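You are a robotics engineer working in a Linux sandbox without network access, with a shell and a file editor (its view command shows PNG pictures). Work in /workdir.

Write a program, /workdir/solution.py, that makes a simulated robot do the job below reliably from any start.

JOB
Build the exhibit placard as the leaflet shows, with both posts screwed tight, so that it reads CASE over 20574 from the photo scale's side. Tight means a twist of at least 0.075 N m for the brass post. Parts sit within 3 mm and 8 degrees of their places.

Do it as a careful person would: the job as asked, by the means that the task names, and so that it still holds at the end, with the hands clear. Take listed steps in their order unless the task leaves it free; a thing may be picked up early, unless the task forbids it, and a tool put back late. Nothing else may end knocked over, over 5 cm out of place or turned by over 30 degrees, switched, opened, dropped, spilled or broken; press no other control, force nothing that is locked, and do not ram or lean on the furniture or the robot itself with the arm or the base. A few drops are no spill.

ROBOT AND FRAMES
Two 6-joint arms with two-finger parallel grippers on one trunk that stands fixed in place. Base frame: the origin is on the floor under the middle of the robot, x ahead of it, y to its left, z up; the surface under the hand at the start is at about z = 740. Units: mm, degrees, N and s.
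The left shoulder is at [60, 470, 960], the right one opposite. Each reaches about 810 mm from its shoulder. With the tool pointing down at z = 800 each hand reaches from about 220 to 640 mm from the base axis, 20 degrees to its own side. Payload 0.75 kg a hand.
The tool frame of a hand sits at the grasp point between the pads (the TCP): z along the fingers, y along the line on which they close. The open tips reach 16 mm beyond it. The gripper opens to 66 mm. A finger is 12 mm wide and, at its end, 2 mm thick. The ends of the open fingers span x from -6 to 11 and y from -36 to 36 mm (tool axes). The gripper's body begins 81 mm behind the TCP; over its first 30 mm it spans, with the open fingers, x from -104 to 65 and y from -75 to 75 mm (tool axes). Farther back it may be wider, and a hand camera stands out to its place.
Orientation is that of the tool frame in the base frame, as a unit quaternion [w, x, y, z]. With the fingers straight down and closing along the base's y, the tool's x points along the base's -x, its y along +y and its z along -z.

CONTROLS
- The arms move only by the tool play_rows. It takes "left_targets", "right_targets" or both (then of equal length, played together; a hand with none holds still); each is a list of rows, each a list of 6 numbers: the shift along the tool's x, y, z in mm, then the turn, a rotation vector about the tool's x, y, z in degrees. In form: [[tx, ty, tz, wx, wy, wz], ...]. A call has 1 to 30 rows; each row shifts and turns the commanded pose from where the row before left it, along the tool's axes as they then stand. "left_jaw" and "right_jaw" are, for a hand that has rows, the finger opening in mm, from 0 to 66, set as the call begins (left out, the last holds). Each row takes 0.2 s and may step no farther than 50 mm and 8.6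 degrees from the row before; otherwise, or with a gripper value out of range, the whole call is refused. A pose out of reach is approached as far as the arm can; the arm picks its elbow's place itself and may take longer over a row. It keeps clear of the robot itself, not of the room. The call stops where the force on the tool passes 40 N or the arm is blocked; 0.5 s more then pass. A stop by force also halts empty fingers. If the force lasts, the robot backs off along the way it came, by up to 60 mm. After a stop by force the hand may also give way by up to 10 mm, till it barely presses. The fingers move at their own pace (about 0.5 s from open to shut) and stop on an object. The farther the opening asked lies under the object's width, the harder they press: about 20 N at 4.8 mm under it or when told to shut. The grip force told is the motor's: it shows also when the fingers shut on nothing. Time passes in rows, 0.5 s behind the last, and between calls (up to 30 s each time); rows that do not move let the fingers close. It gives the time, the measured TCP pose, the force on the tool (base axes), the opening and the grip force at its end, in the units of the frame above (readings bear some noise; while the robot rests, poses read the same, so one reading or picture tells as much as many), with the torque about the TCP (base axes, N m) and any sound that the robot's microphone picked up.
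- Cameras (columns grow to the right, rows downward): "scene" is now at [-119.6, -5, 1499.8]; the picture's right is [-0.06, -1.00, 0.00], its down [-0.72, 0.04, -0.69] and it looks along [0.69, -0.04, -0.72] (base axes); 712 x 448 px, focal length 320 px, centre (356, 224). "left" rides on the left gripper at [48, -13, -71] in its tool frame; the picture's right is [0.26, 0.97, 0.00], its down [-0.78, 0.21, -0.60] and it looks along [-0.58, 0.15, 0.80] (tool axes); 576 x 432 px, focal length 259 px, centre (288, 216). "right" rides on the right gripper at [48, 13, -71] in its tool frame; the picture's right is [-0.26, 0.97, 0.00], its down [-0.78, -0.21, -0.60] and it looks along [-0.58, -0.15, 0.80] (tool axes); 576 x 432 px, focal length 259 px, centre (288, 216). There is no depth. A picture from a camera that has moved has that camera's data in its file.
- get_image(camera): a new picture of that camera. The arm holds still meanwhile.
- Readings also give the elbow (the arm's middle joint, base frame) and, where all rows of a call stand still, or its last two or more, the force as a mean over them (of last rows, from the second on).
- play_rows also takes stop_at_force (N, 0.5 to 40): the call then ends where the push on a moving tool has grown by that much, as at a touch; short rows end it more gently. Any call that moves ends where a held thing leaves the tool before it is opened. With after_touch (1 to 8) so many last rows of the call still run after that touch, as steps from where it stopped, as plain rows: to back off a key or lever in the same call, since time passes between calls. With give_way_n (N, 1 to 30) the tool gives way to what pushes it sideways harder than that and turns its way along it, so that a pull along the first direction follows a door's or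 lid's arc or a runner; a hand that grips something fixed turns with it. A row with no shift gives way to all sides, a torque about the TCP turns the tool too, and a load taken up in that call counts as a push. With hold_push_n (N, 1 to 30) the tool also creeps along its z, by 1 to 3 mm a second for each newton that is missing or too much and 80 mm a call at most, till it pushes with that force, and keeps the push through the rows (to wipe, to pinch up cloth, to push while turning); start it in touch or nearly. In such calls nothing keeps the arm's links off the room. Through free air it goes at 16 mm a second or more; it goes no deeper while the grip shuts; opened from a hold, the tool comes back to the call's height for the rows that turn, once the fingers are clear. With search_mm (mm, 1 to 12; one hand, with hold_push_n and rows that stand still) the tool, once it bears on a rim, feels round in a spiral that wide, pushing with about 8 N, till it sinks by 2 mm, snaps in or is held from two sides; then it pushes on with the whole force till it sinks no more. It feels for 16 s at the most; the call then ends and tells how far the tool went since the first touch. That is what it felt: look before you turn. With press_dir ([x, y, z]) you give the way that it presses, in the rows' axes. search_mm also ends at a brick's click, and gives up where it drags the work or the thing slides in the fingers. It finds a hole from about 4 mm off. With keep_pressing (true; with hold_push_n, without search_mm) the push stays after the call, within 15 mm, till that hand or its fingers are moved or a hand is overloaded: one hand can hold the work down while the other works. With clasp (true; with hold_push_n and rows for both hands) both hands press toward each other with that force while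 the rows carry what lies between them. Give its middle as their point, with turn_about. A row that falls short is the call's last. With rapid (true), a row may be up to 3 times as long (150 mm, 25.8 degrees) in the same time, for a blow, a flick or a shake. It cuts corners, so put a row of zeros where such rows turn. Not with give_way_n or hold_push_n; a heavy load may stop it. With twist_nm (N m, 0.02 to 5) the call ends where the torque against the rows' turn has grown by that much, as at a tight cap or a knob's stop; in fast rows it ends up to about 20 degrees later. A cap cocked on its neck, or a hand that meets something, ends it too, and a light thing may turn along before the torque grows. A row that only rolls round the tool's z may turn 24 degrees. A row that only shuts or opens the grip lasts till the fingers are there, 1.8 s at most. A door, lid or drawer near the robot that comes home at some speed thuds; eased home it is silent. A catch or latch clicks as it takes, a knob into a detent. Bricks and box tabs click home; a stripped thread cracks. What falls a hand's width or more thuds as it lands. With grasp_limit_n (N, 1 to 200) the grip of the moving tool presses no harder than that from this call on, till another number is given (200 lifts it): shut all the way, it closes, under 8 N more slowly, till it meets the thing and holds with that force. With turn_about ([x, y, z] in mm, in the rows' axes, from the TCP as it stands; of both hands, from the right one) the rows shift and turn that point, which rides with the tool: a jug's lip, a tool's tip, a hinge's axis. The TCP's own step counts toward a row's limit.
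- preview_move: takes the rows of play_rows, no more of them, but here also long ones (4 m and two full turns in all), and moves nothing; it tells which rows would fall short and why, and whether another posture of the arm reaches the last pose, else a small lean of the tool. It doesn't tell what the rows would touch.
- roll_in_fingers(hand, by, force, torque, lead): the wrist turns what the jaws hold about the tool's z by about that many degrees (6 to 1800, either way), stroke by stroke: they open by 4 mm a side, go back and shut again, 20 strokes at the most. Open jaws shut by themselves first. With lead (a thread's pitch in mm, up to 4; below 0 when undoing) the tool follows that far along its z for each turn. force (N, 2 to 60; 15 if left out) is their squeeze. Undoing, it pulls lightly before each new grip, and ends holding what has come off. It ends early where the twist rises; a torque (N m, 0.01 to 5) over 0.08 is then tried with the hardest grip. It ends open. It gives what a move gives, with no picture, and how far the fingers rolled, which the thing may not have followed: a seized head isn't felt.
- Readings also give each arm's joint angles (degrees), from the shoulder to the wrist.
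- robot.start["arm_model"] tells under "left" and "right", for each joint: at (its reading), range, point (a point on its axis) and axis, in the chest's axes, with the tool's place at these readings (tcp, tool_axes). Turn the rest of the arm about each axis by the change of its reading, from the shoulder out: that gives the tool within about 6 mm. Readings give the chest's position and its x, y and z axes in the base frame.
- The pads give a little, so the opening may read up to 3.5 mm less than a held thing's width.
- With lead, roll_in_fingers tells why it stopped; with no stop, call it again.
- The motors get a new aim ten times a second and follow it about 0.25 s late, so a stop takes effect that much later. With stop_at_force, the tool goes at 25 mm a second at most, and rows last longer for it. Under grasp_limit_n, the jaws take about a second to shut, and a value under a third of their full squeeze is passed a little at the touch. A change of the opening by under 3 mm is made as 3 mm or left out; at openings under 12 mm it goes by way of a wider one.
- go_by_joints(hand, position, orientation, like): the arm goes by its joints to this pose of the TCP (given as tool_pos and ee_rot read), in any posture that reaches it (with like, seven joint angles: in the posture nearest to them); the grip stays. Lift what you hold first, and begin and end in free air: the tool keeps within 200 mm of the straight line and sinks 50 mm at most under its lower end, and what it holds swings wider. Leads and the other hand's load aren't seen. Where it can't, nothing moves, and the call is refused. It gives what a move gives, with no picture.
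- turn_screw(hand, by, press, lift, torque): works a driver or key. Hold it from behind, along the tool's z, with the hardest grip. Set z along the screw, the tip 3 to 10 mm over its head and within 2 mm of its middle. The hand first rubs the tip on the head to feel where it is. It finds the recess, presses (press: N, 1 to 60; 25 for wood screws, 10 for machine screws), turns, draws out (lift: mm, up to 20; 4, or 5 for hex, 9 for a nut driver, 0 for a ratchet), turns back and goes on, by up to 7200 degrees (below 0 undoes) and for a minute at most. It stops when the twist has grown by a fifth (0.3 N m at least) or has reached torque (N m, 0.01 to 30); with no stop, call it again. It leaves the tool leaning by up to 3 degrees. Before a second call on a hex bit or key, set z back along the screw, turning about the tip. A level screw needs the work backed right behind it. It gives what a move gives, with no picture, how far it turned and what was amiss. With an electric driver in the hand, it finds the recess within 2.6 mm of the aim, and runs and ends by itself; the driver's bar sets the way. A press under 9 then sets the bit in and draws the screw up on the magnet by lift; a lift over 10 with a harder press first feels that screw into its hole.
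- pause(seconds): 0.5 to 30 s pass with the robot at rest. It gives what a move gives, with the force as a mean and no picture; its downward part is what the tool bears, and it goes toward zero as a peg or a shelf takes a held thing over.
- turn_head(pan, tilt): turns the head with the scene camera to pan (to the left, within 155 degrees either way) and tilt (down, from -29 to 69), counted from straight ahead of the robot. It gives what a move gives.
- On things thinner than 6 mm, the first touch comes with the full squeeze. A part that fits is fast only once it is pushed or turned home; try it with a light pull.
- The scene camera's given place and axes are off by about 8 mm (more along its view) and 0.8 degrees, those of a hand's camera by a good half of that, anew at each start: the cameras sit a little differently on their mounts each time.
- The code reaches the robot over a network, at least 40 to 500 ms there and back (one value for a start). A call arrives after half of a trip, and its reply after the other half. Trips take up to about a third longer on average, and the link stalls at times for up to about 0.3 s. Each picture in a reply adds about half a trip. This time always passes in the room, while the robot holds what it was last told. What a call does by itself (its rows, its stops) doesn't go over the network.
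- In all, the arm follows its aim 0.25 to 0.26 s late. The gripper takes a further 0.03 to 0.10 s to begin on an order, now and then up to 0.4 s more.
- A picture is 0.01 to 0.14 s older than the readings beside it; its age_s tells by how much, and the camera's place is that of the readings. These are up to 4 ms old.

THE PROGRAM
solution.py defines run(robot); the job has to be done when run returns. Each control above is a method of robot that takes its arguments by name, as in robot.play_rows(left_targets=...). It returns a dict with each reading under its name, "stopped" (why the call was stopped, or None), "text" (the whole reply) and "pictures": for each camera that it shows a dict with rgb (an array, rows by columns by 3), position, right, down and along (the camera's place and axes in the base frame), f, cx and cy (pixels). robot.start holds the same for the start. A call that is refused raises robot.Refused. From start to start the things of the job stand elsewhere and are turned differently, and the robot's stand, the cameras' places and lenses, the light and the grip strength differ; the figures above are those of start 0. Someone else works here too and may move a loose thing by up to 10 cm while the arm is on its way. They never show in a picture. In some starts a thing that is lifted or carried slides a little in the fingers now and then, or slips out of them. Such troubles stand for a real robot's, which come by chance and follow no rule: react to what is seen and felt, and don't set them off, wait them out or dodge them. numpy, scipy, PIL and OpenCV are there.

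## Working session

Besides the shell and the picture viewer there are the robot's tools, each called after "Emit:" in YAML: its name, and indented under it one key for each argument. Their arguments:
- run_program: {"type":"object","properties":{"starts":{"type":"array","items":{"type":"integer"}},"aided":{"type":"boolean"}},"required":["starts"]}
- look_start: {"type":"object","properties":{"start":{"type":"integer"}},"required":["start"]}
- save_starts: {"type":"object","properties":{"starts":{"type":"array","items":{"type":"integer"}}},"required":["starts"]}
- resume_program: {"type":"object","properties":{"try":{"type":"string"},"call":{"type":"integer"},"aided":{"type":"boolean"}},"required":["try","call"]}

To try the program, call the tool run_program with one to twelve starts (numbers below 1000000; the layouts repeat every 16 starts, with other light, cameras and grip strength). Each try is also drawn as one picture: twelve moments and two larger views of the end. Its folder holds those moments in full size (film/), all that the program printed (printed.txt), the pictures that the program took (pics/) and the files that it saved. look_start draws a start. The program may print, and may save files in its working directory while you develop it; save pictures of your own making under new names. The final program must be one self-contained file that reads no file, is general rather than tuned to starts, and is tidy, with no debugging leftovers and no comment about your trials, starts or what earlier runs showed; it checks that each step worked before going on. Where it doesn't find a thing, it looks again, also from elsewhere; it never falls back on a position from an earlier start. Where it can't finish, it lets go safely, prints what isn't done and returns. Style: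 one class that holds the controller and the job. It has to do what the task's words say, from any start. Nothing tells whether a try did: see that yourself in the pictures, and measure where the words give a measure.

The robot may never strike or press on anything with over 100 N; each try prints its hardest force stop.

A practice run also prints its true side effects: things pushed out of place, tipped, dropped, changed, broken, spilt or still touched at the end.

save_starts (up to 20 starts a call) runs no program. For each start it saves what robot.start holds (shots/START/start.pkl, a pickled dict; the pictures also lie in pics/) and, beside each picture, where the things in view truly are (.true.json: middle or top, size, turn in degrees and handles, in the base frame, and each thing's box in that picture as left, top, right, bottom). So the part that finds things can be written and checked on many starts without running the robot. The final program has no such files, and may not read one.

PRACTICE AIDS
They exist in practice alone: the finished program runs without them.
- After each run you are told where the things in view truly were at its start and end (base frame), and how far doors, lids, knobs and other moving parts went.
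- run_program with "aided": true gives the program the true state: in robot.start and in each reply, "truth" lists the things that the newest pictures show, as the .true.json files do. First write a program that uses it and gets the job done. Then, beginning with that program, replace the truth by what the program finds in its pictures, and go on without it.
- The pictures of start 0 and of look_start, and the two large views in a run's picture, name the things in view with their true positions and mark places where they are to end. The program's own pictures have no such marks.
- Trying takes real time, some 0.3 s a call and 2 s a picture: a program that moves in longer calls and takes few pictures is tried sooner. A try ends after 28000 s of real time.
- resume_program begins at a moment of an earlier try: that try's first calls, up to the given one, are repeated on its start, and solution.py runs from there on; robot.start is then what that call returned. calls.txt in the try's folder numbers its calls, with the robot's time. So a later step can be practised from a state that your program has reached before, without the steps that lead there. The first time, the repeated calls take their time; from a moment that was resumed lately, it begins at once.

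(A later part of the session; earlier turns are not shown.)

```bash
cd /workdir; ls; ls src dev; wc src/*; cat src/a_head* src/b_parts*
```

```text
dev
pics
runs
shots
solution.py
src
src_021
src_022
src_023
src_024
start0
v
dev:
a3.py
base1.py
base2.py
brief.sh
build.py
calls.py
cmdq.py
col.py
crop.py
devlib.py
disc.py
disc2.py
e1.py
e10.py
e11.py
e12.py
e13.py
e2.py
e3.py
e4.py
e5.py
e6.py
e7.py
e8.py
e9.py
fing0.py
fing1.py
fits1.pkl
fits2.pkl
fric.py
gl.py
kin.pkl
kin1.py
kin2.py
kin3.py
lay.py
lf.py
none.py
offdrop.py
offplan.py
path.py
pecks.py
prof.py
rect.py
rectfit.py
sagfit.py
sagfit2.py
sheet.py
show.py
slide.py
sol.py
sub.py
t1.py
t2.py
t3.py
util.py
vis0.py
xlib.py

src:
a_head.py
b_parts.py
c_pictures.py
d_state.py
e_motion.py
f_travel.py
f_u_survey.py
g_plan.py
h_handle.py
j_steps.py
   285   1756  11871 src/a_head.py
   187   1383   9150 src/b_parts.py
   180   1233   9240 src/c_pictures.py
   415   2777  23968 src/d_state.py
    80    458   3990 src/e_motion.py
   121    817   6987 src/f_travel.py
   110    728   6274 src/f_u_survey.py
   118    933   7632 src/g_plan.py
   148    874   7688 src/h_handle.py
   354   2162  19249 src/j_steps.py
  1998  13121 106049 total
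"""Builds the exhibit placard with two arms, in the order of the leaflet.

Lengths are in mm and angles in degrees. A pose is a 4x4 matrix, and most helpers also take
stacks of poses. A part's frame sits in the middle of its foot, with x along it, z up and its
front toward -y.
"""
import itertools
from types import SimpleNamespace as Record

import cv2
import numpy as np
from scipy.spatial.transform import Rotation

X, Y, Z = np.eye(3)
RAD = np.pi / 180


# ---------------------------------------------------------------- poses and boxes

def pose(rotation=np.eye(3), place=(0, 0, 0)):
    rotation, place = np.asarray(rotation, float), np.asarray(place, float)
    T = np.zeros(np.broadcast_shapes(rotation.shape[:-2], place.shape[:-1]) + (4, 4))
    T[..., :3, :3], T[..., :3, 3], T[..., 3, 3] = rotation, place, 1
    return T


def shift(x=0, y=0, z=0):
    return pose(place=np.stack(np.broadcast_arrays(x, y, z), -1))


def turn(axis, angle):
    angle = np.asarray(angle, float)[..., None, None] * RAD
    cross = np.cross(np.eye(3), axis)
    return pose(np.eye(3) + np.sin(angle) * cross + (1 - np.cos(angle)) * cross @ cross)


def inv(T):
    back = np.swapaxes(T[..., :3, :3], -1, -2)
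    return pose(back, -(back @ T[..., :3, 3:])[..., 0])


def apply(T, points):
    """Points (k, 3), or one point, seen from the frame in which T is given."""
    points = np.asarray(points, float)
    if points.ndim == 1:
        return T[..., :3, :3] @ points + T[..., :3, 3]
    return points @ np.swapaxes(T[..., :3, :3], -1, -2) + T[..., None, :3, 3]


def twist(v):
    """The pose for a shift and a rotation vector."""
    v = np.asarray(v, float)
    return pose(Rotation.from_rotvec(v[..., 3:] * RAD).as_matrix(), v[..., :3])


def untwist(T):
    return np.concatenate([T[..., :3, 3], Rotation.from_matrix(T[..., :3, :3]).as_rotvec() / RAD], -1)


def adjoint(T):
    """Carries a small twist from the frame T into the frame in which T is given."""
    R = T[:3, :3]
    return np.block([[R, RAD * np.cross(np.eye(3), T[:3, 3]) @ R], [np.zeros((3, 3)), R]])


def between(A, B, shares):
    """Poses on the straight way from A to B."""
    return A @ twist(np.multiply.outer(shares, untwist(inv(A) @ B)))


def norm(v):
    return np.sqrt(np.sum(np.square(v), -1))


def unit(v):
    return v / (norm(v)[..., None] + 1e-9)


def heading(T):
    return np.arctan2(T[1, 0], T[0, 0]) / RAD


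def tilt(T):
    """The angle between a pose's z and the vertical."""
    return np.arccos(np.clip(T[..., 2, 2], -1, 1)) / RAD


def grid(*values):
    """All combinations of the values, as one array for each argument."""
    return [g.ravel() for g in np.meshgrid(*values, indexing="ij")]


def boxes(*spans):
    """Frames and half sizes of boxes, each given as x0, x1, y0, y1, z0, z1."""
    spans = np.array(spans, float).reshape(-1, 3, 2)
    return pose(place=spans.mean(2)), abs(spans[..., 1] - spans[..., 0]) / 2


def moved(T, solid):
    return T @ solid[0], solid[1]


def joined(solids):
    solids = list(solids) + [boxes()]
    return np.concatenate([s[0] for s in solids]), np.concatenate([s[1] for s in solids])


def clearance(frames, halves, solid, enough=40.):
    """The least gap, up to `enough`, between each set of moving boxes (n, k) and the solid."""
    least = np.full(len(frames), enough)
    for frame, half in zip(*solid):
        centres = (frames[..., :3, 3] - frame[:3, 3]) @ frame[:3, :3]
        n, k = np.nonzero(norm(np.maximum(abs(centres) - half, 0)) - norm(halves) < least[:, None])
        if not len(n):
            continue
        t, own = centres[n, k], halves[k]
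        R = frame[:3, :3].T @ frames[n, k, :3, :3]
        size = abs(R)
        gap = np.maximum((abs(t) - half - np.einsum("nij,nj->ni", size, own)).max(1),
                         (abs(np.einsum("ni,nij->nj", t, R)) - own - half @ size).max(1))
        a, b = [1, 2, 0], [2, 0, 1]
        across = (abs(t[:, b, None] * R[:, a] - t[:, a, None] * R[:, b])
                  - half[a, None] * size[:, b] - half[b, None] * size[:, a]
                  - own[:, None, a] * size[:, :, b] - own[:, None, b] * size[:, :, a])
        across = np.where(size < .99, across / np.sqrt(np.maximum(1 - R * R, .01)), -1e3)
        np.minimum.at(least, n, np.maximum(gap, across.max((1, 2))))
    return least


def hidden(eye, points, solid, margin=0.):
    """Which points have one of the solid's boxes between them and the eye."""
    back = inv(solid[0])
    start = apply(back, eye)[:, None]
    way = apply(back, points) - start
    way = np.where(abs(way) < 1e-6, 1e-6, way)
    reach = (solid[1] + margin)[:, None] * np.sign(way)
    enters, leaves = ((-reach - start) / way).max(2), ((reach - start) / way).min(2)
    return ((enters < leaves) & (enters > 0) & (enters < 1)).any(0)


# ---------------------------------------------------------------- the arms

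HANDS = ("left", "right")
SIDE = {"left": 1, "right": -1}
OTHER = {"left": "right", "right": "left"}
DOWN = turn(Y, 180)
UPPER_ARM, FOREARM, WRIST = np.hypot(59.55, 300), 300, 199.74
ELBOW_KINK = np.arctan2(59.55, 300) / RAD
LINKS = ((Z, np.eye(4)), (Y, shift(59.55, 0, 300) @ turn(Y, -90)), (Y, shift(FOREARM)),
         (X, np.eye(4)), (Y, np.eye(4)), (X, shift(WRIST) @ turn(Y, 90)))
JOINT_RANGE = np.array([[-110, -60, 29, -130, 14, -166], [110, 67.5, 150, 130, 120, 166]])
TRIM_LIMIT = np.array([.5, .9, .8, 1, 1, 1])
OPEN = 66
PAD = np.array([3., 0, 6])
FINGER_CORNERS = np.array([[8.47, .42, 18.06], [-1.26, .05, 16.31], [15.93, 19.55, -22], [-20.85, 5.47, -37]])
FINGER_KNUCKLE = np.array([[25, 3, -36], [31, 5, -46], [25, 24, -37], [30, 27, -46], [19, 3, -28]])
FOREARM_BOX = boxes((-20, 330, -35, 35, -35, 35))


def link_frames(q):
    """The frames that the six joints turn, then the tool's, all from the shoulder."""
    T, frames = np.eye(4), []
    for (axis, link), angle in zip(LINKS, np.moveaxis(np.asarray(q, float), -1, 0)):
        frames.append(T @ turn(axis, angle))
        T = frames[-1] @ link
    return frames + [T]


def forward(q):
    return link_frames(q)[-1]


def joint_slopes(q):
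    """The twist of the tool, in its own frame, for a degree of each joint."""
    frames = link_frames(q)
    return np.array([adjoint(inv(frames[-1]) @ frame)[:, 3:] @ axis for frame, (axis, _) in zip(frames, LINKS)]).T


def inverse(T):
    """Joint angles for a tool pose given from the shoulder; a pose too far gets a straight arm."""
    wrist = T[..., :3, 3] - WRIST * T[..., :3, 2]
    far = np.clip(norm(wrist), 60, UPPER_ARM + FOREARM - 1e-6)
    swing = np.arctan2(wrist[..., 1], wrist[..., 0]) / RAD
    bend = np.arccos((far ** 2 - UPPER_ARM ** 2 - FOREARM ** 2) / (2 * UPPER_ARM * FOREARM)) / RAD
    lift = (np.arctan2(norm(wrist[..., :2]), wrist[..., 2])
            - np.arccos((UPPER_ARM ** 2 + far ** 2 - FOREARM ** 2) / (2 * UPPER_ARM * far))) / RAD
    rest = inv(turn(Z, swing) @ turn(Y, lift + bend - 90)) @ T @ turn(Y, -90)
    return np.stack([swing, lift - ELBOW_KINK, bend + ELBOW_KINK,
                     np.arctan2(rest[..., 1, 0], -rest[..., 2, 0]) / RAD,
                     np.arccos(np.clip(rest[..., 0, 0], -1, 1)) / RAD,
                     np.arctan2(rest[..., 0, 1], rest[..., 0, 2]) / RAD], -1)


def joint_room(q):
    """How far the joints are from the nearest end of their working range."""
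    return np.minimum(q - JOINT_RANGE[0], JOINT_RANGE[1] - q).min(-1)


def joint_give(q):
    """How far each joint sags under the arm's weight, and how far a command must lead it before it moves."""
    frames = link_frames(q)
    weights = apply(frames[6], -120 * Z), frames[4][:3, 3], frames[2][:3, 3]
    levers = np.array([np.cross(weights - frame[:3, 3], -Z) @ frame[:3, :3] @ axis / 100
                       for frame, (axis, _) in zip(frames, LINKS)])
    load = (levers * [[0, 0, 0], [.5, .25, .4], [.6, .4, 0], [1, 0, 0], [1, 0, 0], [0, 0, 0]]).sum(1)
    return ([0, .1, 0, 0, .1, 0] + load * [0, .25, .17, .65, .3, 0],
            [.22, .12, .34, .1, .1, .22] + abs(load) * [0, .14, .02, 0, 0, 0])


def gripper_boxes(hand, gap):
    """Boxes round the fingers, the palm and the camera in the tool's frame, for each opening."""
    steps = ((-3, 10, 5, 8, 17), (-6, 13, 10, -2, 8), (-10, 16, 15, -12, -2), (-15, 21, 22, -26, -12),
             (-24, 31, 29, -75, -26))
    fingers = [(x0, x1, 0, s * thick, z0, z1) for x0, x1, thick, z0, z1 in steps for s in (-1, 1)]
    palm = [(-16, 35, -76, 76, -101, -75), (28, 68, -SIDE[hand], -25 * SIDE[hand], -93, -68),
            (-50, 50, -60, 60, -125, -81), (-80, -50, -46, 46, -145, -87), (-109, -80, -30, 30, -145, -93),
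            (-42, 42, -42, 42, -235, -125)]
    spread = np.multiply.outer(gap, [-.5, .5] * len(steps) + [0] * len(palm))
    return moved(shift(y=spread), boxes(*fingers, *palm))


# ---------------------------------------------------------------- edge models

# Each edge has a tint: a mix of log colours that is larger inside it than outside. A grey edge may
# show by either of two mixes, as the thing can be in light or in shade.
BLUE, DARK, GOLD, WHITE, GREY = range(5)
MIXES = np.array([[-.8, 0, .8], [-.3, -.3, -.3], [0, 1, -1], [0, 0, .8]], np.float32)
TINTS = MIXES[[[BLUE, BLUE], [DARK, DARK], [GOLD, GOLD], [WHITE, WHITE], [WHITE, BLUE]]]


def edge_points(points, along, tint, face=(0, 0, 0), next_face=(0, 0, 0), radius=0.):
    """Rows of point, direction, the two faces' normals, tint and rounding.

    An edge shows where just one of its faces is turned to the eye; one without faces always shows.
    """
    columns = [np.broadcast_to(c, points.shape) for c in (points, along, face, next_face)]
    return np.c_[np.hstack(columns), np.full(len(points), tint), np.full(len(points), radius)]


def straight(a, b, tint, step, face=(0, 0, 0), next_face=(0, 0, 0), radius=0.):
    a, b = np.array(a, float), np.array(b, float)
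    count = max(2, int(norm(b - a) / step))
    shares = (np.arange(count)[:, None] + 1) / (count + 1)
    return edge_points(a + shares * (b - a), unit(b - a), tint, face, next_face, radius)


def outline(span, tint, step, radius=0.):
    """The edges of a box with rounded corners, as seen against what lies behind it."""
    (frame,), (half,) = boxes(span)
    half, rows = half - radius, []
    for i, j in ((0, 1), (1, 2), (2, 0)):
        for u, v in itertools.product((-1, 1), repeat=2):
            face, next_face = u * np.eye(3)[i], v * np.eye(3)[j]
            middle, reach = frame[:3, 3] + (face + next_face) * half, np.cross(face, next_face) * half
            rows.append(straight(middle - reach, middle + reach, tint, step, face, next_face, radius))
    return np.vstack(rows)


def patch(middle, u, v, tint, step):
    """The edges of a flat rectangle with half sides u and v, which faces along u x v."""
    corners = [np.array(middle, float) + s * u + t * v for s, t in ((-1, -1), (1, -1), (1, 1), (-1, 1))]
    return np.vstack([straight(corners[i - 1], corners[i], tint, step, unit(np.cross(u, v))) for i in range(4)])


def ring(middle, radius, tint, count, face=Z, rim=False):
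    """The edge of a flat disc, or with `rim` that of a rod's end."""
    angles = np.arange(count) * 2 * np.pi / count
    out = np.c_[np.cos(angles), np.sin(angles), np.zeros(count)]
    return edge_points(np.array(middle) + radius * out, np.cross(face, out), tint, face, out * rim)


def rod(z0, z1, radius, tint, step):
    return np.vstack([straight(a * Z, b * Z, tint, step, radius=radius) for a, b in ((z0, z1), (z1, z0))])


def finger_edges(gap):
    rows = []
    for side in (-1, 1):
        tip, heel, outer, inner = (FINGER_CORNERS + Y * gap / 2) * [1, side, 1]
        for a, b in ((tip + .6 * (outer - tip), tip), (.8 * tip + .2 * heel, .25 * tip + .75 * heel),
                     (heel, heel + .9 * (inner - heel))):
            rows.append(straight(*(a, b)[::side], DARK, 1.))
    return np.vstack(rows)


# ---------------------------------------------------------------- the parts

TABLE = 740.
PLATE = 24.
ROW = 20.
PITCH = 48.
HOLE = 138.
FRAME = -29.
SLOT = 12.
STUB = 10.
SHOULDER = 50.
POST = 132.
THREAD = 4.
SOCKET = 22.
STORED = 30.
PAIR = 30.
TILES = ("number", "letter")
BARS = ("rail", "title", "scale")
SPREAD = 20
RELEASE = 12
RELAY = 3
AWKWARD = 7
HOVER = 16
OVER_TILES = 68
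TIGHT = .075
SCALE_ROLL = 28
NUDGED = np.array([7, 7, .1, .1, .1, 4])

TEXT = {"number": "20574", "letter": "CASE"}

# The table, the wall behind it and the robot's trunk. The other kits lie at the table's two ends; they
# and the area between them are given with y counted from the middle of this kit's place.
DESK = boxes((150, 1200, -1200, 1200, 0, TABLE))
ROOM = joined([DESK, boxes((850, 1200, -1200, 1200, TABLE, 2000), (-200, 140, -560, 560, 0, 910),
                           (-200, 40, -100, 100, 910, 1600))])
KITS = boxes((150, 1200, 720, 1300, TABLE, TABLE + 80), (320, 475, 615, 720, TABLE, TABLE + 25),
             (660, 1200, 670, 1300, TABLE, TABLE + 270), (150, 1200, -1300, -620, TABLE, TABLE + 50),
             (300, 480, -620, -505, TABLE, TABLE + 50), (480, 1200, -1300, -505, TABLE, TABLE + 160))
WORK_AREA = np.array([[215, -540], [790, 610]])


def base_edges():
    rows = [outline((-160, 160, -55, 55, 2.5, PLATE), BLUE, 5)]
    rows += [patch((PITCH * i, ROW, PLATE), 20.6 * X, 6.6 * Y, DARK, 3) for i in range(-2, 3)]
    for s in (-1, 1):
        rows += [ring((s * HOLE, ROW, PLATE), 3.2, DARK, 10), ring((s * HOLE, -35, PLATE + .5), 3.7, GOLD, 10)]
        long = outline((-100, 100, FRAME + 13 * s, FRAME + 15.8 * s, PLATE, PLATE + 4), GOLD, 5)
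        short = outline((101.6 * s, 104.4 * s, FRAME - 11, FRAME + 11, PLATE, PLATE + 4), GOLD, 3)
        rows += [long[abs(long[:, 3]) > .5], short[abs(short[:, 4]) > .5]]
    return np.vstack(rows)


def rail_edges():
    return np.vstack([outline((-152, 152, -12, 12, 0, 18), BLUE, 4)]
                     + [patch((PITCH * (i - 1.5), 0, 18), 20.6 * X, 6.6 * Y, DARK, 3) for i in range(4)]
                     + [ring((s * HOLE, 0, 18), 6.8, DARK, 16) for s in (-1, 1)])


def title_edges():
    """The bar's outline, its sockets, and its two labels, which don't count in a grazing view."""
    labels = np.vstack([patch((0, 11.2 * s, 18), -126 * s * X, 14.5 * Z, WHITE, 5) for s in (-1, 1)])
    labels[:, 8] = -.25
    sockets = [ring((s * HOLE, 0, 0), 6.5, DARK, 24, -Z) for s in (-1, 1)]
    return np.vstack([outline((-152, 152, -11, 11, 0, 36), BLUE, 3), labels] + sockets)


def scale_edges():
    squares = np.vstack([patch((x, 5 if i % 2 == 0 else -5, 16), 5 * X, 5 * Y, DARK, 3)
                         for i, x in enumerate(range(-95, 100, 10))])
    rim = outline((-100, 100, -12, 12, 0, 16), GREY, 3)
    return np.vstack([rim, squares[(abs(squares[:, 4]) > .5) & (abs(squares[:, 0]) < 99)]])


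def block_edges():
    slots = [patch((x, y, 16), 21 * X, 7 * Y, DARK, 6) for x in (-58, 0, 58) for y in (-62, 0, 62)]
    return np.vstack(slots + [outline((-90, 90, -80, 80, 0, 16), GOLD, 5)])


def post_edges(foot):
    """The edges of a post that shows from the height `foot` up."""
    shoulder = ring(SHOULDER * Z, 7.9, DARK, 24, rim=True)
    shoulder = edge_points(shoulder[:, :3], -shoulder[:, 3:6], DARK, shoulder[:, 9:12])
    return np.vstack([rod(SHOULDER + 8, POST - 5, 5.6, GOLD, 3), rod(foot, SHOULDER, 7.7, GOLD, 2.5), shoulder,
                      ring(POST * Z, 3.6, GOLD, 14, rim=True), ring(foot * Z, 7.8, GOLD, 40, -Z, rim=True)])


def grips(width, along, height, spins, leans, cost=0., back=0., rest=np.eye(4)):
    """Tool poses, in a part's frame, with the pads on it as it lies in a rest. A negative lean puts the camera low."""
    x, spin, lean = grid(along, spins, leans)
    poses = inv(rest) @ shift(x, 0, height) @ turn(Z, spin) @ turn(Y, lean) @ DOWN @ shift(*-PAD - back * Z)
    return poses, np.full(len(x), width), cost + abs(x) / 25 + np.maximum(lean, 0) / 60


def lying(span, axis, angles):
    """The poses in which a box lies on the table when it is turned about an axis."""
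    (frame,), (half,) = boxes(span)
    turns = turn(axis, angles)
    return shift(z=abs(turns[:, 2, :3]) @ half) @ turns @ inv(frame)


def shape(edges, solid, colour, families=(), spins=(0, 180), rests=(np.eye(4),), passes=(), depth_doubt=.002,
          nearness=(190, 250)):
    """What is known of a kind of part.

    `colour` is the least of each mix that it has over the table, and the share of it that has them.
    `spins` are the turns that leave it the same, `rests` the ways it may lie, the usual one first, and
    `passes` the rolls at which one hand may pass it to the other. `depth_doubt` tells how well one
    picture ranges it, and `nearness` how far off to look at it.
    """
    return Record(edges=edges, solid=solid, colour=np.array(colour[:4]), fill=colour[4], spins=turn(Z, spins),
                  grips=[np.concatenate(column) for column in zip(*families)], rests=np.array(rests),
                  passes=turn(X, passes), depth_doubt=depth_doubt, nearness=nearness)


def bar_shape(edges, length, width, height, colour, pad):
    span = (-length / 2, length / 2, -width / 2, width / 2, 0, height)
    rests = lying(span, X, [0, 90, 180, 270])
    families = [grips(width, (-22, 0, 22), pad, (0, 180), range(-35, 36, 7)),
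                grips(width, (-36, 36), pad, (0, 180), range(-49, 50, 7), cost=1.5)]
    families += [grips(across, (-30, 0, 30), max(up - 11, 15), (0, 180), range(-48, 49, 16), cost=2, rest=rest)
                 for rest, (across, up) in zip(rests[1:], ((height, width), (width, height), (height, width)))]
    return shape(edges, boxes(span), colour, families, rests=rests, passes=(45, 135, 225, 315))


def tile_shape(tint, colour):
    span = (-20, 20, -6, 6, 0, 50)
    standing, flat = lying(span, Y, [0, 90, 180, 270]), lying(span, X, [90, 270])
    families = [grips(12, [0], 38, (0, 180), range(-50, 51, 10)),
                grips(12, (-9, 0, 9), 43, (0, 180), range(-60, 61, 10), cost=1),
                grips(40, [0], 38, (90, 270), range(-45, 46, 15), cost=1.5, back=2),
                grips(40, [0], 36, (90, 270), (-62, -55, 55, 62), cost=1.5, back=10)]
    families += [grips(12, [0], pad, (0, 180), range(-50, 51, 25), cost=2, rest=rest)
                 for rest, pad in zip(standing[1:], (28, 38, 28))]
    families += [grips(40, (0,), 6, (90, 270), (-20, 0, 20), cost=back / 3 - 1, back=back, rest=rest)
                 for rest in flat for back in (9, 12)]
    return shape(outline(span, tint, 2, 1.5), boxes(span), colour, families, [0], [*standing, *flat],
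                 depth_doubt=.008, nearness=(130, 170))


def post_shape(foot):
    spins = range(0, 360, 15)
    families = [grips(16, [0], 45, spins, (-30, -40, -50)), grips(11, [0], POST - 14, spins, (-50, -60), cost=1)]
    if foot == STUB:
        families += [grips(16, [0], 38, spins, (-52, -62, -80, -100), cost=2, back=7)]
        families += [grips(11, [0], pad, spins, (-60, -85, -115), cost=2, back=7) for pad in (80, POST - 14)]
    solid = boxes((-6, 6, -6, 6, foot - STUB, POST), (-8, 8, -8, 8, foot, SHOULDER))
    rests = [shift(z=6), shift(z=8) @ turn(Y, 91) @ shift(z=-SHOULDER)]
    return shape(post_edges(foot), solid, BRASS, families, spins, rests, (0, 0, 30, 60), .025, (150, 200))


def leaflet_shape():
    lean = turn(X, -28)
    edges = patch(apply(lean, 149 * Z), 210 * X, apply(lean, 149 * Z), WHITE, 12)
    edges = np.vstack([edges, straight(-210 * X, 210 * X, BLUE, 6, -Y)])
    return shape(edges, moved(lean, boxes((-210, 210, 0, 8, 0, 298))), PAPER)


def pair_shape(post):
    """Two stored posts side by side."""
    sides = [shift(x) for x in (-PAIR, PAIR)]
    edges = np.vstack([np.c_[apply(side, post.edges[:, :3]), post.edges[:, 3:]] for side in sides])
    solid = joined(moved(side, (post.solid[0][:1], post.solid[1][:1])) for side in sides)
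    return shape(edges, solid, BRASS, rests=post.rests[:1])


NAVY, LABELLED = (.4, -.15, -9, -9, .7), (.2, -9, -9, -9, .7)
PAPER, CHEQUERED = (.14, -9, -9, .12, .7), (.14, -9, -9, .12, .5)
YELLOW, BRASS, WOOD = (-9, -9, .42, -9, .75), (-9, -9, .2, -9, .6), (-9, -9, .07, .08, .6)
SHAPES = {
    "base": shape(base_edges(), boxes((-160, 160, -55, 55, 0, PLATE)), NAVY, nearness=(200, 280)),
    "rail": bar_shape(rail_edges(), 304, 24, 18, NAVY, 15),
    "title": bar_shape(title_edges(), 304, 22, 36, LABELLED, 25),
    "leaflet": leaflet_shape(),
    "scale": bar_shape(scale_edges(), 200, 24, 16, CHEQUERED, 19.5),
    "block": shape(block_edges(), boxes((-90, 90, -80, 80, 0, 16)), WOOD),
    "post": post_shape(STORED),
    "letter": tile_shape(GOLD, YELLOW),
    "number": tile_shape(GREY, PAPER),
}
COUNTS = {"letter": 4, "number": 5, "post": 2}
SCENERY = ("leaflet", "block")
BARE_POST, POST_PAIR = post_shape(STUB), pair_shape(SHAPES["post"])

# The turns that leave a tile's outline the same; and where its two glyphs are: middle, right, up and height.
FLIPS = shift(z=25) @ np.array([np.eye(4), turn(Z, 180), turn(Y, 180), turn(X, 180)]) @ shift(z=-25)
MARKS = (((0, -6, 30.5), X, Z, 29), ((0, 0, 50), X, Y, 8.6))
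```

```bash
cd /workdir; cat src/d_state*
```

```text
# ---------------------------------------------------------------- the controller and the job

Setback = RuntimeError


class PlacardBuilder:
    """Keeps one joint estimate of the arms, cameras and parts, and builds the placard with it."""

    def __init__(self, robot):
        self.robot, self.reading = robot, robot.start
        self.rng = np.random.default_rng(0)
        self.cover = np.zeros((0, 0))
        self.links, self.arms = [], {}
        self.stand, self.unseen, self.kits, self.area, self.upset = boxes(), boxes(), KITS, WORK_AREA, False
        self.scene = self.new_link(np.eye(4), [5, 5, 9, .6, .6, .6])
        for hand in HANDS:
            shoulder = shift(*np.round(self.reading["chest position"]) + [60, 470 * SIDE[hand], 0])
            tool = self.read_tool(hand)
            given = inv(tool) @ self.given_camera(self.reading["pictures"][hand])
            self.arms[hand] = Record(
                hand=hand, shoulder=shoulder, command=tool, synced=False, held=None,
                q=inverse(inv(shoulder) @ tool), trim=np.zeros(6), way=np.zeros(6), gap=OPEN, force=np.zeros(3),
                stand=self.new_link(shift(z=-4) @ shoulder, [4, 4, 4, .6, .6, .6]),
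                zero=self.new_link(np.zeros(6), [.8, .8, .8, 2.6, 2.2, 2.2]),
                play=self.new_link(np.eye(4), [.8, .8, .8, .25, .25, .25]),
                mount=self.new_link(given, [3.5, 3.5, 7, .45, .45, .45]))
        self.parts = [Record(kind=kind, shape=SHAPES[kind], parent=None, link=self.new_link(np.eye(4), np.zeros(6)),
                             found=False, measured=False, placed=False, astray=False, marks=0, looks=0,
                             failures=0, turned=0, twist=0)
                      for kind in SHAPES for _ in range(COUNTS.get(kind, 1))]
        self.base = self.parts[0]

    # ------------------------------------------------------------ the estimate

    def new_link(self, value, sigmas):
        """Adds six unknowns to the estimate: a pose, or the zero errors of an arm's joints."""
        first = len(self.cover)
        link = Record(value=value, slot=slice(first, first + 6), sigmas=np.array(sigmas, float))
        self.cover = np.pad(self.cover, (0, 6))
        self.cover[link.slot, link.slot] = np.diag(link.sigmas ** 2)
        self.links.append(link)
        return link

    def loosen(self, link, sigmas, keep=1.):
        """Makes a link less certain; `keep` is the share of its old error that remains."""
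        self.cover[link.slot] *= keep
        self.cover[:, link.slot] *= keep
        self.cover[link.slot, link.slot] += np.diag(np.square(sigmas)) if np.ndim(sigmas) == 1 else sigmas

    def through(self, start, link):
        """Extends a pose, with its slopes in the unknowns, by one link."""
        T, slopes = start[0] @ link.value, start[1].copy()
        slopes[:, link.slot] += adjoint(T)
        return T, slopes

    def locate(self, thing):
        """The world pose of an arm's tool, a part or the world (None), with its slopes."""
        if thing is None:
            return np.eye(4), np.zeros((6, len(self.cover)))
        if not hasattr(thing, "hand"):
            return self.through(self.locate(thing.parent), thing.link)
        stand, slopes = self.through(self.locate(None), thing.stand)
        q = thing.q + thing.zero.value
        tool = stand @ forward(q)
        slopes[:, thing.zero.slot] = adjoint(tool) @ joint_slopes(q)
        return self.through((tool, slopes), thing.play)

    def where(self, thing):
        return self.locate(thing)[0]

    def camera(self, view):
        if view.arm:
            return self.through(self.locate(view.arm), view.arm.mount)
        return self.through((view.given, self.locate(None)[1]), self.scene)

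    @staticmethod
    def relative(frame, thing):
        """A located thing's pose from a located frame, with the slopes of a twist of the thing."""
        return inv(frame[0]) @ thing[0], adjoint(inv(thing[0])) @ (thing[1] - frame[1])

    def learn(self, slopes, weight, pull, floor):
        """Takes in a measured twist, given by its normal equations, with `floor` as its least covariance."""
        spread = self.cover @ slopes.T
        gain = spread @ np.linalg.inv(np.eye(6) + weight @ (slopes @ spread + floor))
        change = gain @ pull
        self.cover -= gain @ weight @ spread.T
        self.cover = (self.cover + self.cover.T) / 2
        for link in self.links:
            step = change[link.slot]
            link.value = link.value + step if link.value.ndim == 1 else link.value @ twist(step)

    def attach(self, part, parent, T, sigmas):
        """From now on the part rides with `parent`, at about T from it."""
        part.parent, part.link.value = parent, T
        self.loosen(part.link, sigmas, keep=0)

    def levelled(self, part, sigmas):
        """The covariance of a part for errors given in the world's axes."""
        carry = np.kron(np.eye(2), self.where(part)[:3, :3].T) * sigmas
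        return carry @ carry.T

    def stand_at(self, part, T, sigmas):
        """From now on the part stands by itself, at about T."""
        self.attach(part, None, T, np.zeros(6))
        self.loosen(part.link, self.levelled(part, sigmas))

    def reframe(self, part, T):
        """Moves a part's frame by a turn that leaves its outline the same."""
        carry, slot = adjoint(inv(T)), part.link.slot
        self.cover[slot] = carry @ self.cover[slot]
        self.cover[:, slot] = self.cover[:, slot] @ carry.T
        part.link.value = part.link.value @ T

    def every(self, kind):
        return [part for part in self.parts if part.kind == kind]

    # ------------------------------------------------------------ readings

    def read_tool(self, hand):
        w, x, y, z = self.reading[hand + "_ee_rot"]
        return pose(Rotation.from_quat([x, y, z, w]).as_matrix(), self.reading[hand + "_tool_pos"])

    @staticmethod
    def given_camera(picture):
        axes = np.array([picture["right"], picture["down"], picture["along"]]).T
        return pose(Rotation.from_matrix(axes).as_matrix(), picture["position"])

    def read_joints(self, arm):
        """The joint angles that fit both the rounded joint readings and the tool reading."""
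        flip = -SIDE[arm.hand]
        q = np.delete(self.reading[arm.hand + "_joint angles"], 2) * [flip, 1, 1, flip, 1, flip]
        slopes, miss = joint_slopes(q), untwist(inv(arm.shoulder @ forward(q)) @ self.read_tool(arm.hand))
        return q + np.linalg.solve(slopes.T @ slopes + 2.5 * np.eye(6), slopes.T @ miss)

    def note_joints(self, arm):
        """Takes in the readings. What was known of the joints' play fades as they move or take load."""
        q, force = self.read_joints(arm), np.array(self.reading[arm.hand + "_force"])
        keep = np.exp(-norm(q - arm.q) / 40 - max(norm(force - arm.force) - 3, 0) / 80)
        arm.play.value = twist(keep * untwist(arm.play.value))
        self.loosen(arm.play, arm.play.sigmas * np.sqrt(1 - keep ** 2), keep)
        for link in (arm.stand, arm.zero):
            self.loosen(link, link.sigmas * .02 * np.sqrt(1 - keep))
        arm.q, arm.force = q, force

    def call(self, control, **arguments):
        self.reading = getattr(self.robot, control)(**arguments)
        for hand, arm in self.arms.items():
            self.note_joints(arm)
            arm.gap = self.reading[hand + "_finger_gap"]
        return self.reading

    # ------------------------------------------------------------ seeing

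    def picture(self, arm=None):
        """A new picture from that arm's camera, or from the scene camera."""
        name = arm.hand if arm else "scene"
        picture = self.robot.get_image(camera=name)["pictures"][name]
        view = Record(arm=arm, image=np.asarray(picture["rgb"], np.float32), f=picture["f"], maps={},
                      centre=np.array([picture["cx"], picture["cy"]]) - .5, given=self.given_camera(picture),
                      blur=1.1 if arm else .7)
        view.free = np.pad(np.ones(np.array(view.image.shape[:2]) - 8, bool), 4)
        if arm:
            view.inside = view.free.copy()
            view.free &= finger_mask(view, arm.mount.value, arm.gap)
            arm.view = view
        return view

    def arm_solid(self, arm):
        """Boxes round an arm's gripper and forearm as it stands."""
        elbow = arm.stand.value @ link_frames(arm.q + arm.zero.value)[2]
        return joined([moved(self.where(arm), gripper_boxes(arm.hand, arm.gap)), moved(elbow, FOREARM_BOX)])

    def part_solids(self, but=()):
        return joined(moved(self.where(part), part.shape.solid) for part in self.parts
                      if part.found and not any(part is other for other in but))

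    def screened(self, view, part, eyes, points):
        """For each eye, which points of a part lie behind another part or the other arm."""
        holder = [other for other in self.parts if other.found and (other is part.parent or other.kind == "block")]
        screens = joined([self.part_solids(but=[part] + holder)]
                         + [self.arm_solid(arm) for arm in self.arms.values() if arm is not view.arm])
        seat = joined([moved(self.where(other), other.shape.solid) for other in holder if other is not part]
                      + [self.stand])
        return [hidden(eye, points, screens, 1.5) | hidden(eye, points, seat, -.3) for eye in eyes]

    def match(self, view, T, edges, cover):
        """The best fit of edges that are expected at T from the camera, or None."""
        points, _, normals, shown = project(view, T, edges)
        if shown.sum() < 12:
            return None
        slopes = edge_slopes(view, T, points[shown], normals[shown])
        doubt = np.sqrt(np.percentile(np.einsum("ni,ij,nj->n", slopes, cover, slopes), 85))
        fits = [fit_edges(view, T, edges, cover, np.zeros(6), (6, 4, 3, 2))]
        if doubt > 2 or not fits[0] or fits[0].share < .7:
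            starts = search(view, T, edges, cover, self.rng, 3000 if doubt > 8 else 800)
            fits += [fit_edges(view, T, edges, cover, start, (4, 3, 2, 2)) for start in starts[[0, 3, 9]]]
        fits = [fit for fit in fits if fit and fit.count >= 12]
        most = max([fit.count for fit in fits], default=1)
        return max(fits, key=lambda fit: fit.share + .3 * fit.count / most - .004 * fit.surprise, default=None)

    def open_edges(self, view, part, T):
        """Those edges of a part at T that nothing hides from a camera."""
        edges = part.shape.edges
        return edges[~self.screened(view, part, [self.camera(view)[0][:3, 3]], apply(T, edges[:, :3]))[0]]

    def track(self, view, part, need=.55, stray=None, within=None):
        """Measures a part in a picture. True if it is there, False if not, None if out of sight.

        `stray` is the covariance of a sudden shift that the part may have had since it was last seen,
        and `within` that of where it lies in this picture, if that is known.
        """
        T, slopes = self.relative(self.camera(view), self.locate(part))
        edges = self.open_edges(view, part, self.where(part))
        if project(view, T, edges)[3].sum() < 20:
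            return None
        sight = np.r_[inv(T)[:3, 3], 0, 0, 0] * part.shape.depth_doubt
        nod = np.r_[0, 0, 0, unit(np.cross(Z, sight[:3]))] * (5 if part.kind == "post" else 0)
        floor = (np.diag([.15, .15, .15, .1, .1, .1]) ** 2 * max(1, norm(T[:3, 3]) / 200) ** 2
                 + np.outer(sight, sight) + np.outer(nod, nod))
        cover = floor + (slopes @ self.cover @ slopes.T if within is None else within)
        fit = self.match(view, T, edges, cover)
        if fit and (fit.share < need or fit.surprise > 45):
            fit = None
        if stray is not None and (not fit or fit.share < .9):
            wide = self.match(view, T, edges, cover + stray)
            if wide and wide.count >= 34 and wide.share > (fit.share + .07 + 3 / wide.count if fit else need + .15):
                self.loosen(part.link, stray)
                fit = wide
        if fit:
            self.learn(slopes, fit.weight, fit.pull, floor)
            if part.kind in TILES and view.arm:
                self.read_marks(view, part, T @ twist(fit.change))
            part.measured |= bool(view.arm and within is None and fit.share > .72 and fit.count > .3 * len(part.shape.edges))
        return bool(fit)

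    def relocate(self, view, part, need=.5):
        """Tracks a part that may have been nudged."""
        return self.track(view, part, need, self.levelled(part, NUDGED))

    def has_slid(self, view, part):
        """Whether a long part fits a picture better farther along its length, where its sides and slots look alike."""
        if part.kind not in BARS and part is not self.base:
            return False
        back, shifts = inv(self.camera(view)[0]), np.arange(-112, 113, 4)
        leeway = np.diag([3, 1, 1, 1, .5, .5]) ** 2
        scores = np.array([fit_score(view, back @ T, self.open_edges(view, part, T), leeway)
                           for T in self.where(part) @ shift(shifts)])
        return scores[abs(shifts) > 10].max() > max(scores[abs(shifts) < 10].max(), 0) + 12

    def find_fingers(self, arm):
        """Finds the camera's true place on the gripper from the outline of the fingers."""
        view = self.picture(arm)
        view.free = view.inside
        T, slopes = self.relative(self.camera(view), self.locate(arm))
        fit = self.match(view, T, finger_edges(arm.gap), slopes @ self.cover @ slopes.T + .01 * np.eye(6))
        found = fit is not None and fit.share > .7
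        if found:
            self.learn(slopes, fit.weight, fit.pull, .05 ** 2 * np.eye(6))
        return found

    def workable(self, points):
        return ((points[:, :2] > self.area[0]) & (points[:, :2] < self.area[1])).all(1)

    def discover(self, view, open_pixels, shape, rests, tumbled=False, count=16000):
        """The pose at which a picture best bears out a shape on pixels of its colour, and how well it does.

        The shape lies on the table in one of the rests, or if `tumbled` askew on or against other things.
        """
        camera, draw = self.camera(view)[0], self.rng
        standing = joined([DESK] + [moved(self.where(part), part.shape.solid) for part in self.parts
                                    if part.found and part.parent is None and part.kind != "block"])
        frames, halves = shape.solid
        boxed = np.arange(40) % len(frames)
        inner = frames[boxed] @ shift(*(draw.permuted(np.linspace([-.85] * 3, .85, 40), axis=0) * halves[boxed]).T)
        inner, edges, length = inner[:, :3, 3], some_edges(shape.edges, draw), abs(inner[:, 0, 3]).max()

        def colour_merit(poses):
            filled = look_up(open_pixels, pixels(view, apply(inv(camera) @ poses, inner))).mean(1)
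            filled *= self.workable(poses[:, :3, 3])
            k = filled > .2
            filled[k] *= ((clearance(poses[k, None] @ frames, halves, standing, 0.) > -6)
                          & ~hidden(camera[:3, 3], apply(poses[k], inner.mean(0)) + 12 * Z, joined([standing, self.kits])))
            return np.minimum(filled / shape.fill, .8 + .2 * filled)

        rays = (np.argwhere(open_pixels)[:, ::-1] - view.centre) / view.f @ camera[:3, :2].T + camera[:3, 2]
        rays /= np.minimum(rays[:, 2:], -.05)
        rays = rays[self.workable(camera[:3, 3] + rays * (TABLE + 30 - camera[2, 3]))]
        if len(rays) < 12:
            return None, 0
        poses = turn(Z, draw.uniform(0, 360, count)) @ draw.choice(rests, count)
        if tumbled:
            lean = turn(Z, draw.uniform(0, 360, count)) @ turn(X, draw.uniform(0, 1, count) ** 2 * 50)
            poses = shift(z=draw.uniform(0, 1, count) ** 2 * 90) @ lean @ poses
        shown = (poses @ shift(*draw.choice(inner, count).T))[:, :3, 3]
        spots = camera[:3, 3] + draw.choice(rays, count) * (TABLE + shown[:, 2:] - camera[2, 3])
        poses = shift(*(spots - shown).T[:2], TABLE) @ poses
        poses = poses[colour_merit(poses) > .45][:2500, None]
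        if not len(poses):
            return None, 0
        rounds = ((9, 1, 100), (7, 1, 50), (7, .7, 30), (5, .5, 16), (5, .4, 8), (3, .25, 4))
        for spread, scatter, kept in [*np.repeat(rounds, 1 + 2 * tumbled, 0), (3, 0, 1)]:
            flat = poses.reshape(-1, 4, 4)
            merit = (edge_support(view, inv(camera) @ flat, edges, int(spread)) * colour_merit(flat)).reshape(len(poses), -1)
            best = poses[np.arange(len(poses)), merit.argmax(1)][np.argsort(-merit.max(1))[:int(kept)], None]
            size = (len(best), max(12, 400 // int(kept)))
            x, y, spin, slide, near, pitch, roll = draw.normal(size=(7, *size)) * draw.uniform(.1, 1, size) * scatter
            spin = spin * 600 / (norm(halves).max() + 10) + 180 * (draw.random(size) < .15)
            middle = apply(best, inner.mean(0))
            jolt = shift(7 * x, 7 * y) @ turn(Z, spin)
            if tumbled:
                nearer = unit(camera[:3, 3] - middle) * near[..., None] * 15
                jolt = pose(place=nearer) @ jolt @ turn(X, 12 * roll) @ turn(Y, 12 * pitch)
            jolted = pose(place=middle) @ jolt @ pose(place=-middle) @ best
            poses = np.concatenate([best, jolted @ shift(slide * length * .7 * (shape is not BARE_POST))], 1)
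        return best[0, 0], merit.max()

    def best_guess(self, view, open_pixels, missing):
        """Where a picture shows one of some like parts, or a pair of them: shape, pose and whether tumbled."""
        kind = missing[0].kind
        usual, loose = (POST_PAIR if kind == "post" and missing[1:] else SHAPES[kind],
                        BARE_POST if kind == "post" else SHAPES[kind])
        ways = [(usual, usual.rests[:1], False), (loose, loose.rests[1:], False), (loose, loose.rests, True)]
        ways = ways[:1 if not self.upset or len(loose.rests) == 1 else 3 if view.arm else 2]
        poses, merits = zip(*[self.discover(view, open_pixels, *way) for way in ways])
        best = np.argmax(np.array(merits) - [0, .03, .09][:len(ways)])
        self.merit = merits
        return ways[best][0], poses[best] if merits[best] > .45 else None, ways[best][2]

    def find_missing(self, view):
        """Looks in a picture for the parts whose places aren't known."""
        back = inv(self.camera(view)[0])
        spots = pixels(view, apply(back, np.stack(grid(*np.linspace(*self.area, 40).T, [TABLE]), -1)))
        spots = spots[look_up(view.free, spots)]
        for kind, usual in SHAPES.items() if len(spots) > 20 else ():
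            missing = [part for part in self.every(kind) if not part.found]
            if not missing or view.arm and kind in SCENERY:
                continue
            alike = [moved(self.where(other), other.shape.solid) for other in self.parts
                     if other.found and other.shape.edges[0, 12] == usual.edges[0, 12]]
            taken = joined(alike + [self.arm_solid(arm) for arm in self.arms.values() if arm is not view.arm])
            open_pixels = coloured(view, usual.colour, np.median(look_up(view.image, spots), 0))
            open_pixels &= view.free & ~shadow(view, moved(back, taken))
            for _ in range(len(missing) + 2):
                shape, T, tumbled = self.best_guess(view, open_pixels, missing)
                if T is None:
                    break
                for part, x in zip(missing, (-PAIR, PAIR) if shape is POST_PAIR else [0]):
                    part.shape = usual if shape is POST_PAIR else shape
                    self.adopt(view, part, T @ shift(x), tumbled)
                missing = [part for part in missing if not part.found]
                if not missing:
                    break
                open_pixels &= ~shadow(view, moved(back @ T, shape.solid))

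    def adopt(self, view, part, T, tumbled):
        """Takes a discovered pose as a part's, if the part's edges fit there."""
        block, eye = self.every("block")[0], self.camera(view)[0][:3, 3]
        on_block = block.found and (abs(apply(inv(self.where(block)), T[:3, 3])[:2]) < (85, 75)).all()
        if part.kind in TILES and on_block and not tumbled:
            T = shift(*(eye - T[:3, 3]) * (7 if tilt(T) < 30 else 16) / (eye[2] - T[2, 3])) @ T
        lean = 20 if tumbled else 2 if part.kind == "post" else .1
        height = 20 if tumbled else 1.5 if on_block else .2
        part.measured, part.marks, part.looks, part.astray = False, 0, int(bool(view.arm)), self.upset
        self.stand_at(part, T, [30, 30, height, lean, lean, 15])
        sight = np.r_[apply(inv(T), eye), 0, 0, 0] * .05
        within = self.levelled(part, [4, 4, 2, 1, 1, 4]) + tumbled * (np.outer(sight, sight) + 12 * np.eye(6))
        part.found = bool(self.track(view, part, .7 if view.arm else .5, within=within))
        if part is self.base and part.found and not self.upset:
            self.kits, self.area = moved(shift(y=T[1, 3]), KITS), WORK_AREA + [0, T[1, 3]]

    def weigh_bar(self, view, bar):
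        """Adds what a picture tells of which way up a bar lies, and rights its frame."""
        centre = bar.shape.solid[0][0]
        flip, T = centre @ turn(X, 180) @ inv(centre), inv(self.camera(view)[0]) @ self.where(bar)
        bar.marks += np.subtract(*[fit_score(view, way, bar.shape.edges, np.eye(6)) for way in (T, T @ flip)])
        if bar.marks < 0:
            self.reframe(bar, flip)
            bar.marks = -bar.marks

    def read_marks(self, view, tile, T):
        """Adds what a picture tells of a tile's glyph, for each way round that the tile may be."""
        glyphs, eye = TEXT[tile.kind], self.camera(view)[0][:3, 3]
        tile.marks = tile.marks + np.zeros((len(glyphs), len(FLIPS)))
        across, down = np.meshgrid(np.arange(-15.5, 16) / 24, np.arange(-15.5, 16) / 24)
        for (k, flip), (middle, right, up, size) in itertools.product(enumerate(FLIPS), MARKS):
            points = apply(T @ flip, middle + size * (across[..., None] * right - down[..., None] * up))
            core, sight = points[5:27:3, 5:27:3].reshape(-1, 3), apply(T @ flip, middle)
            facing = -unit(sight) @ (T @ flip)[:3, :3] @ np.cross(right, up)
            weight = min((facing * size * view.f / norm(sight) - 7) / 10, 1)
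            if weight <= 0 or facing < .2 or not look_up(view.free, pixels(view, core)).all():
                continue
            if self.screened(view, tile, [eye], apply(self.camera(view)[0], core))[0].any():
                continue
            grey = np.log(sample(view.image, pixels(view, points))[..., :2].mean(-1) + 10)
            likeness = np.array([cv2.matchTemplate(grey, glyph_image(glyph), cv2.TM_CCOEFF_NORMED).max()
                                 for glyph in glyphs])
            contrast = np.ptp(np.percentile(grey[5:-5, 7:-7], (8, 92)))
            self.dbg(view, tile, k, size, grey, likeness, contrast, weight)
            if contrast < .22:
                tile.marks[:, k] -= .4 * weight
            elif likeness.max() > .55:
                tile.marks[:, k] += weight * (likeness - .45)

    def read_row(self, kind):
        """Gives each tile of a kind its place in the text, the flip that rights it, and how sure those are."""
        tiles = self.every(kind)
        marks = np.array([tile.marks + np.zeros((len(tiles), len(FLIPS))) for tile in tiles])
        marks[[not tile.astray for tile in tiles], :, 2:] = -9
        orders = np.array(list(itertools.permutations(range(len(tiles)))))
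        totals = marks.max(2)[np.arange(len(tiles)), orders].sum(1)
        for i, (tile, place) in enumerate(zip(tiles, orders[totals.argmax()])):
            second, first = np.sort(marks[i, place])[-2:]
            tile.place, tile.flip = place, marks[i, place].argmax()
            tile.sureness = min(first - second, totals.max() - totals[orders[:, i] != place].max(), first + .1)
        return sorted(tiles, key=lambda tile: tile.place)
```

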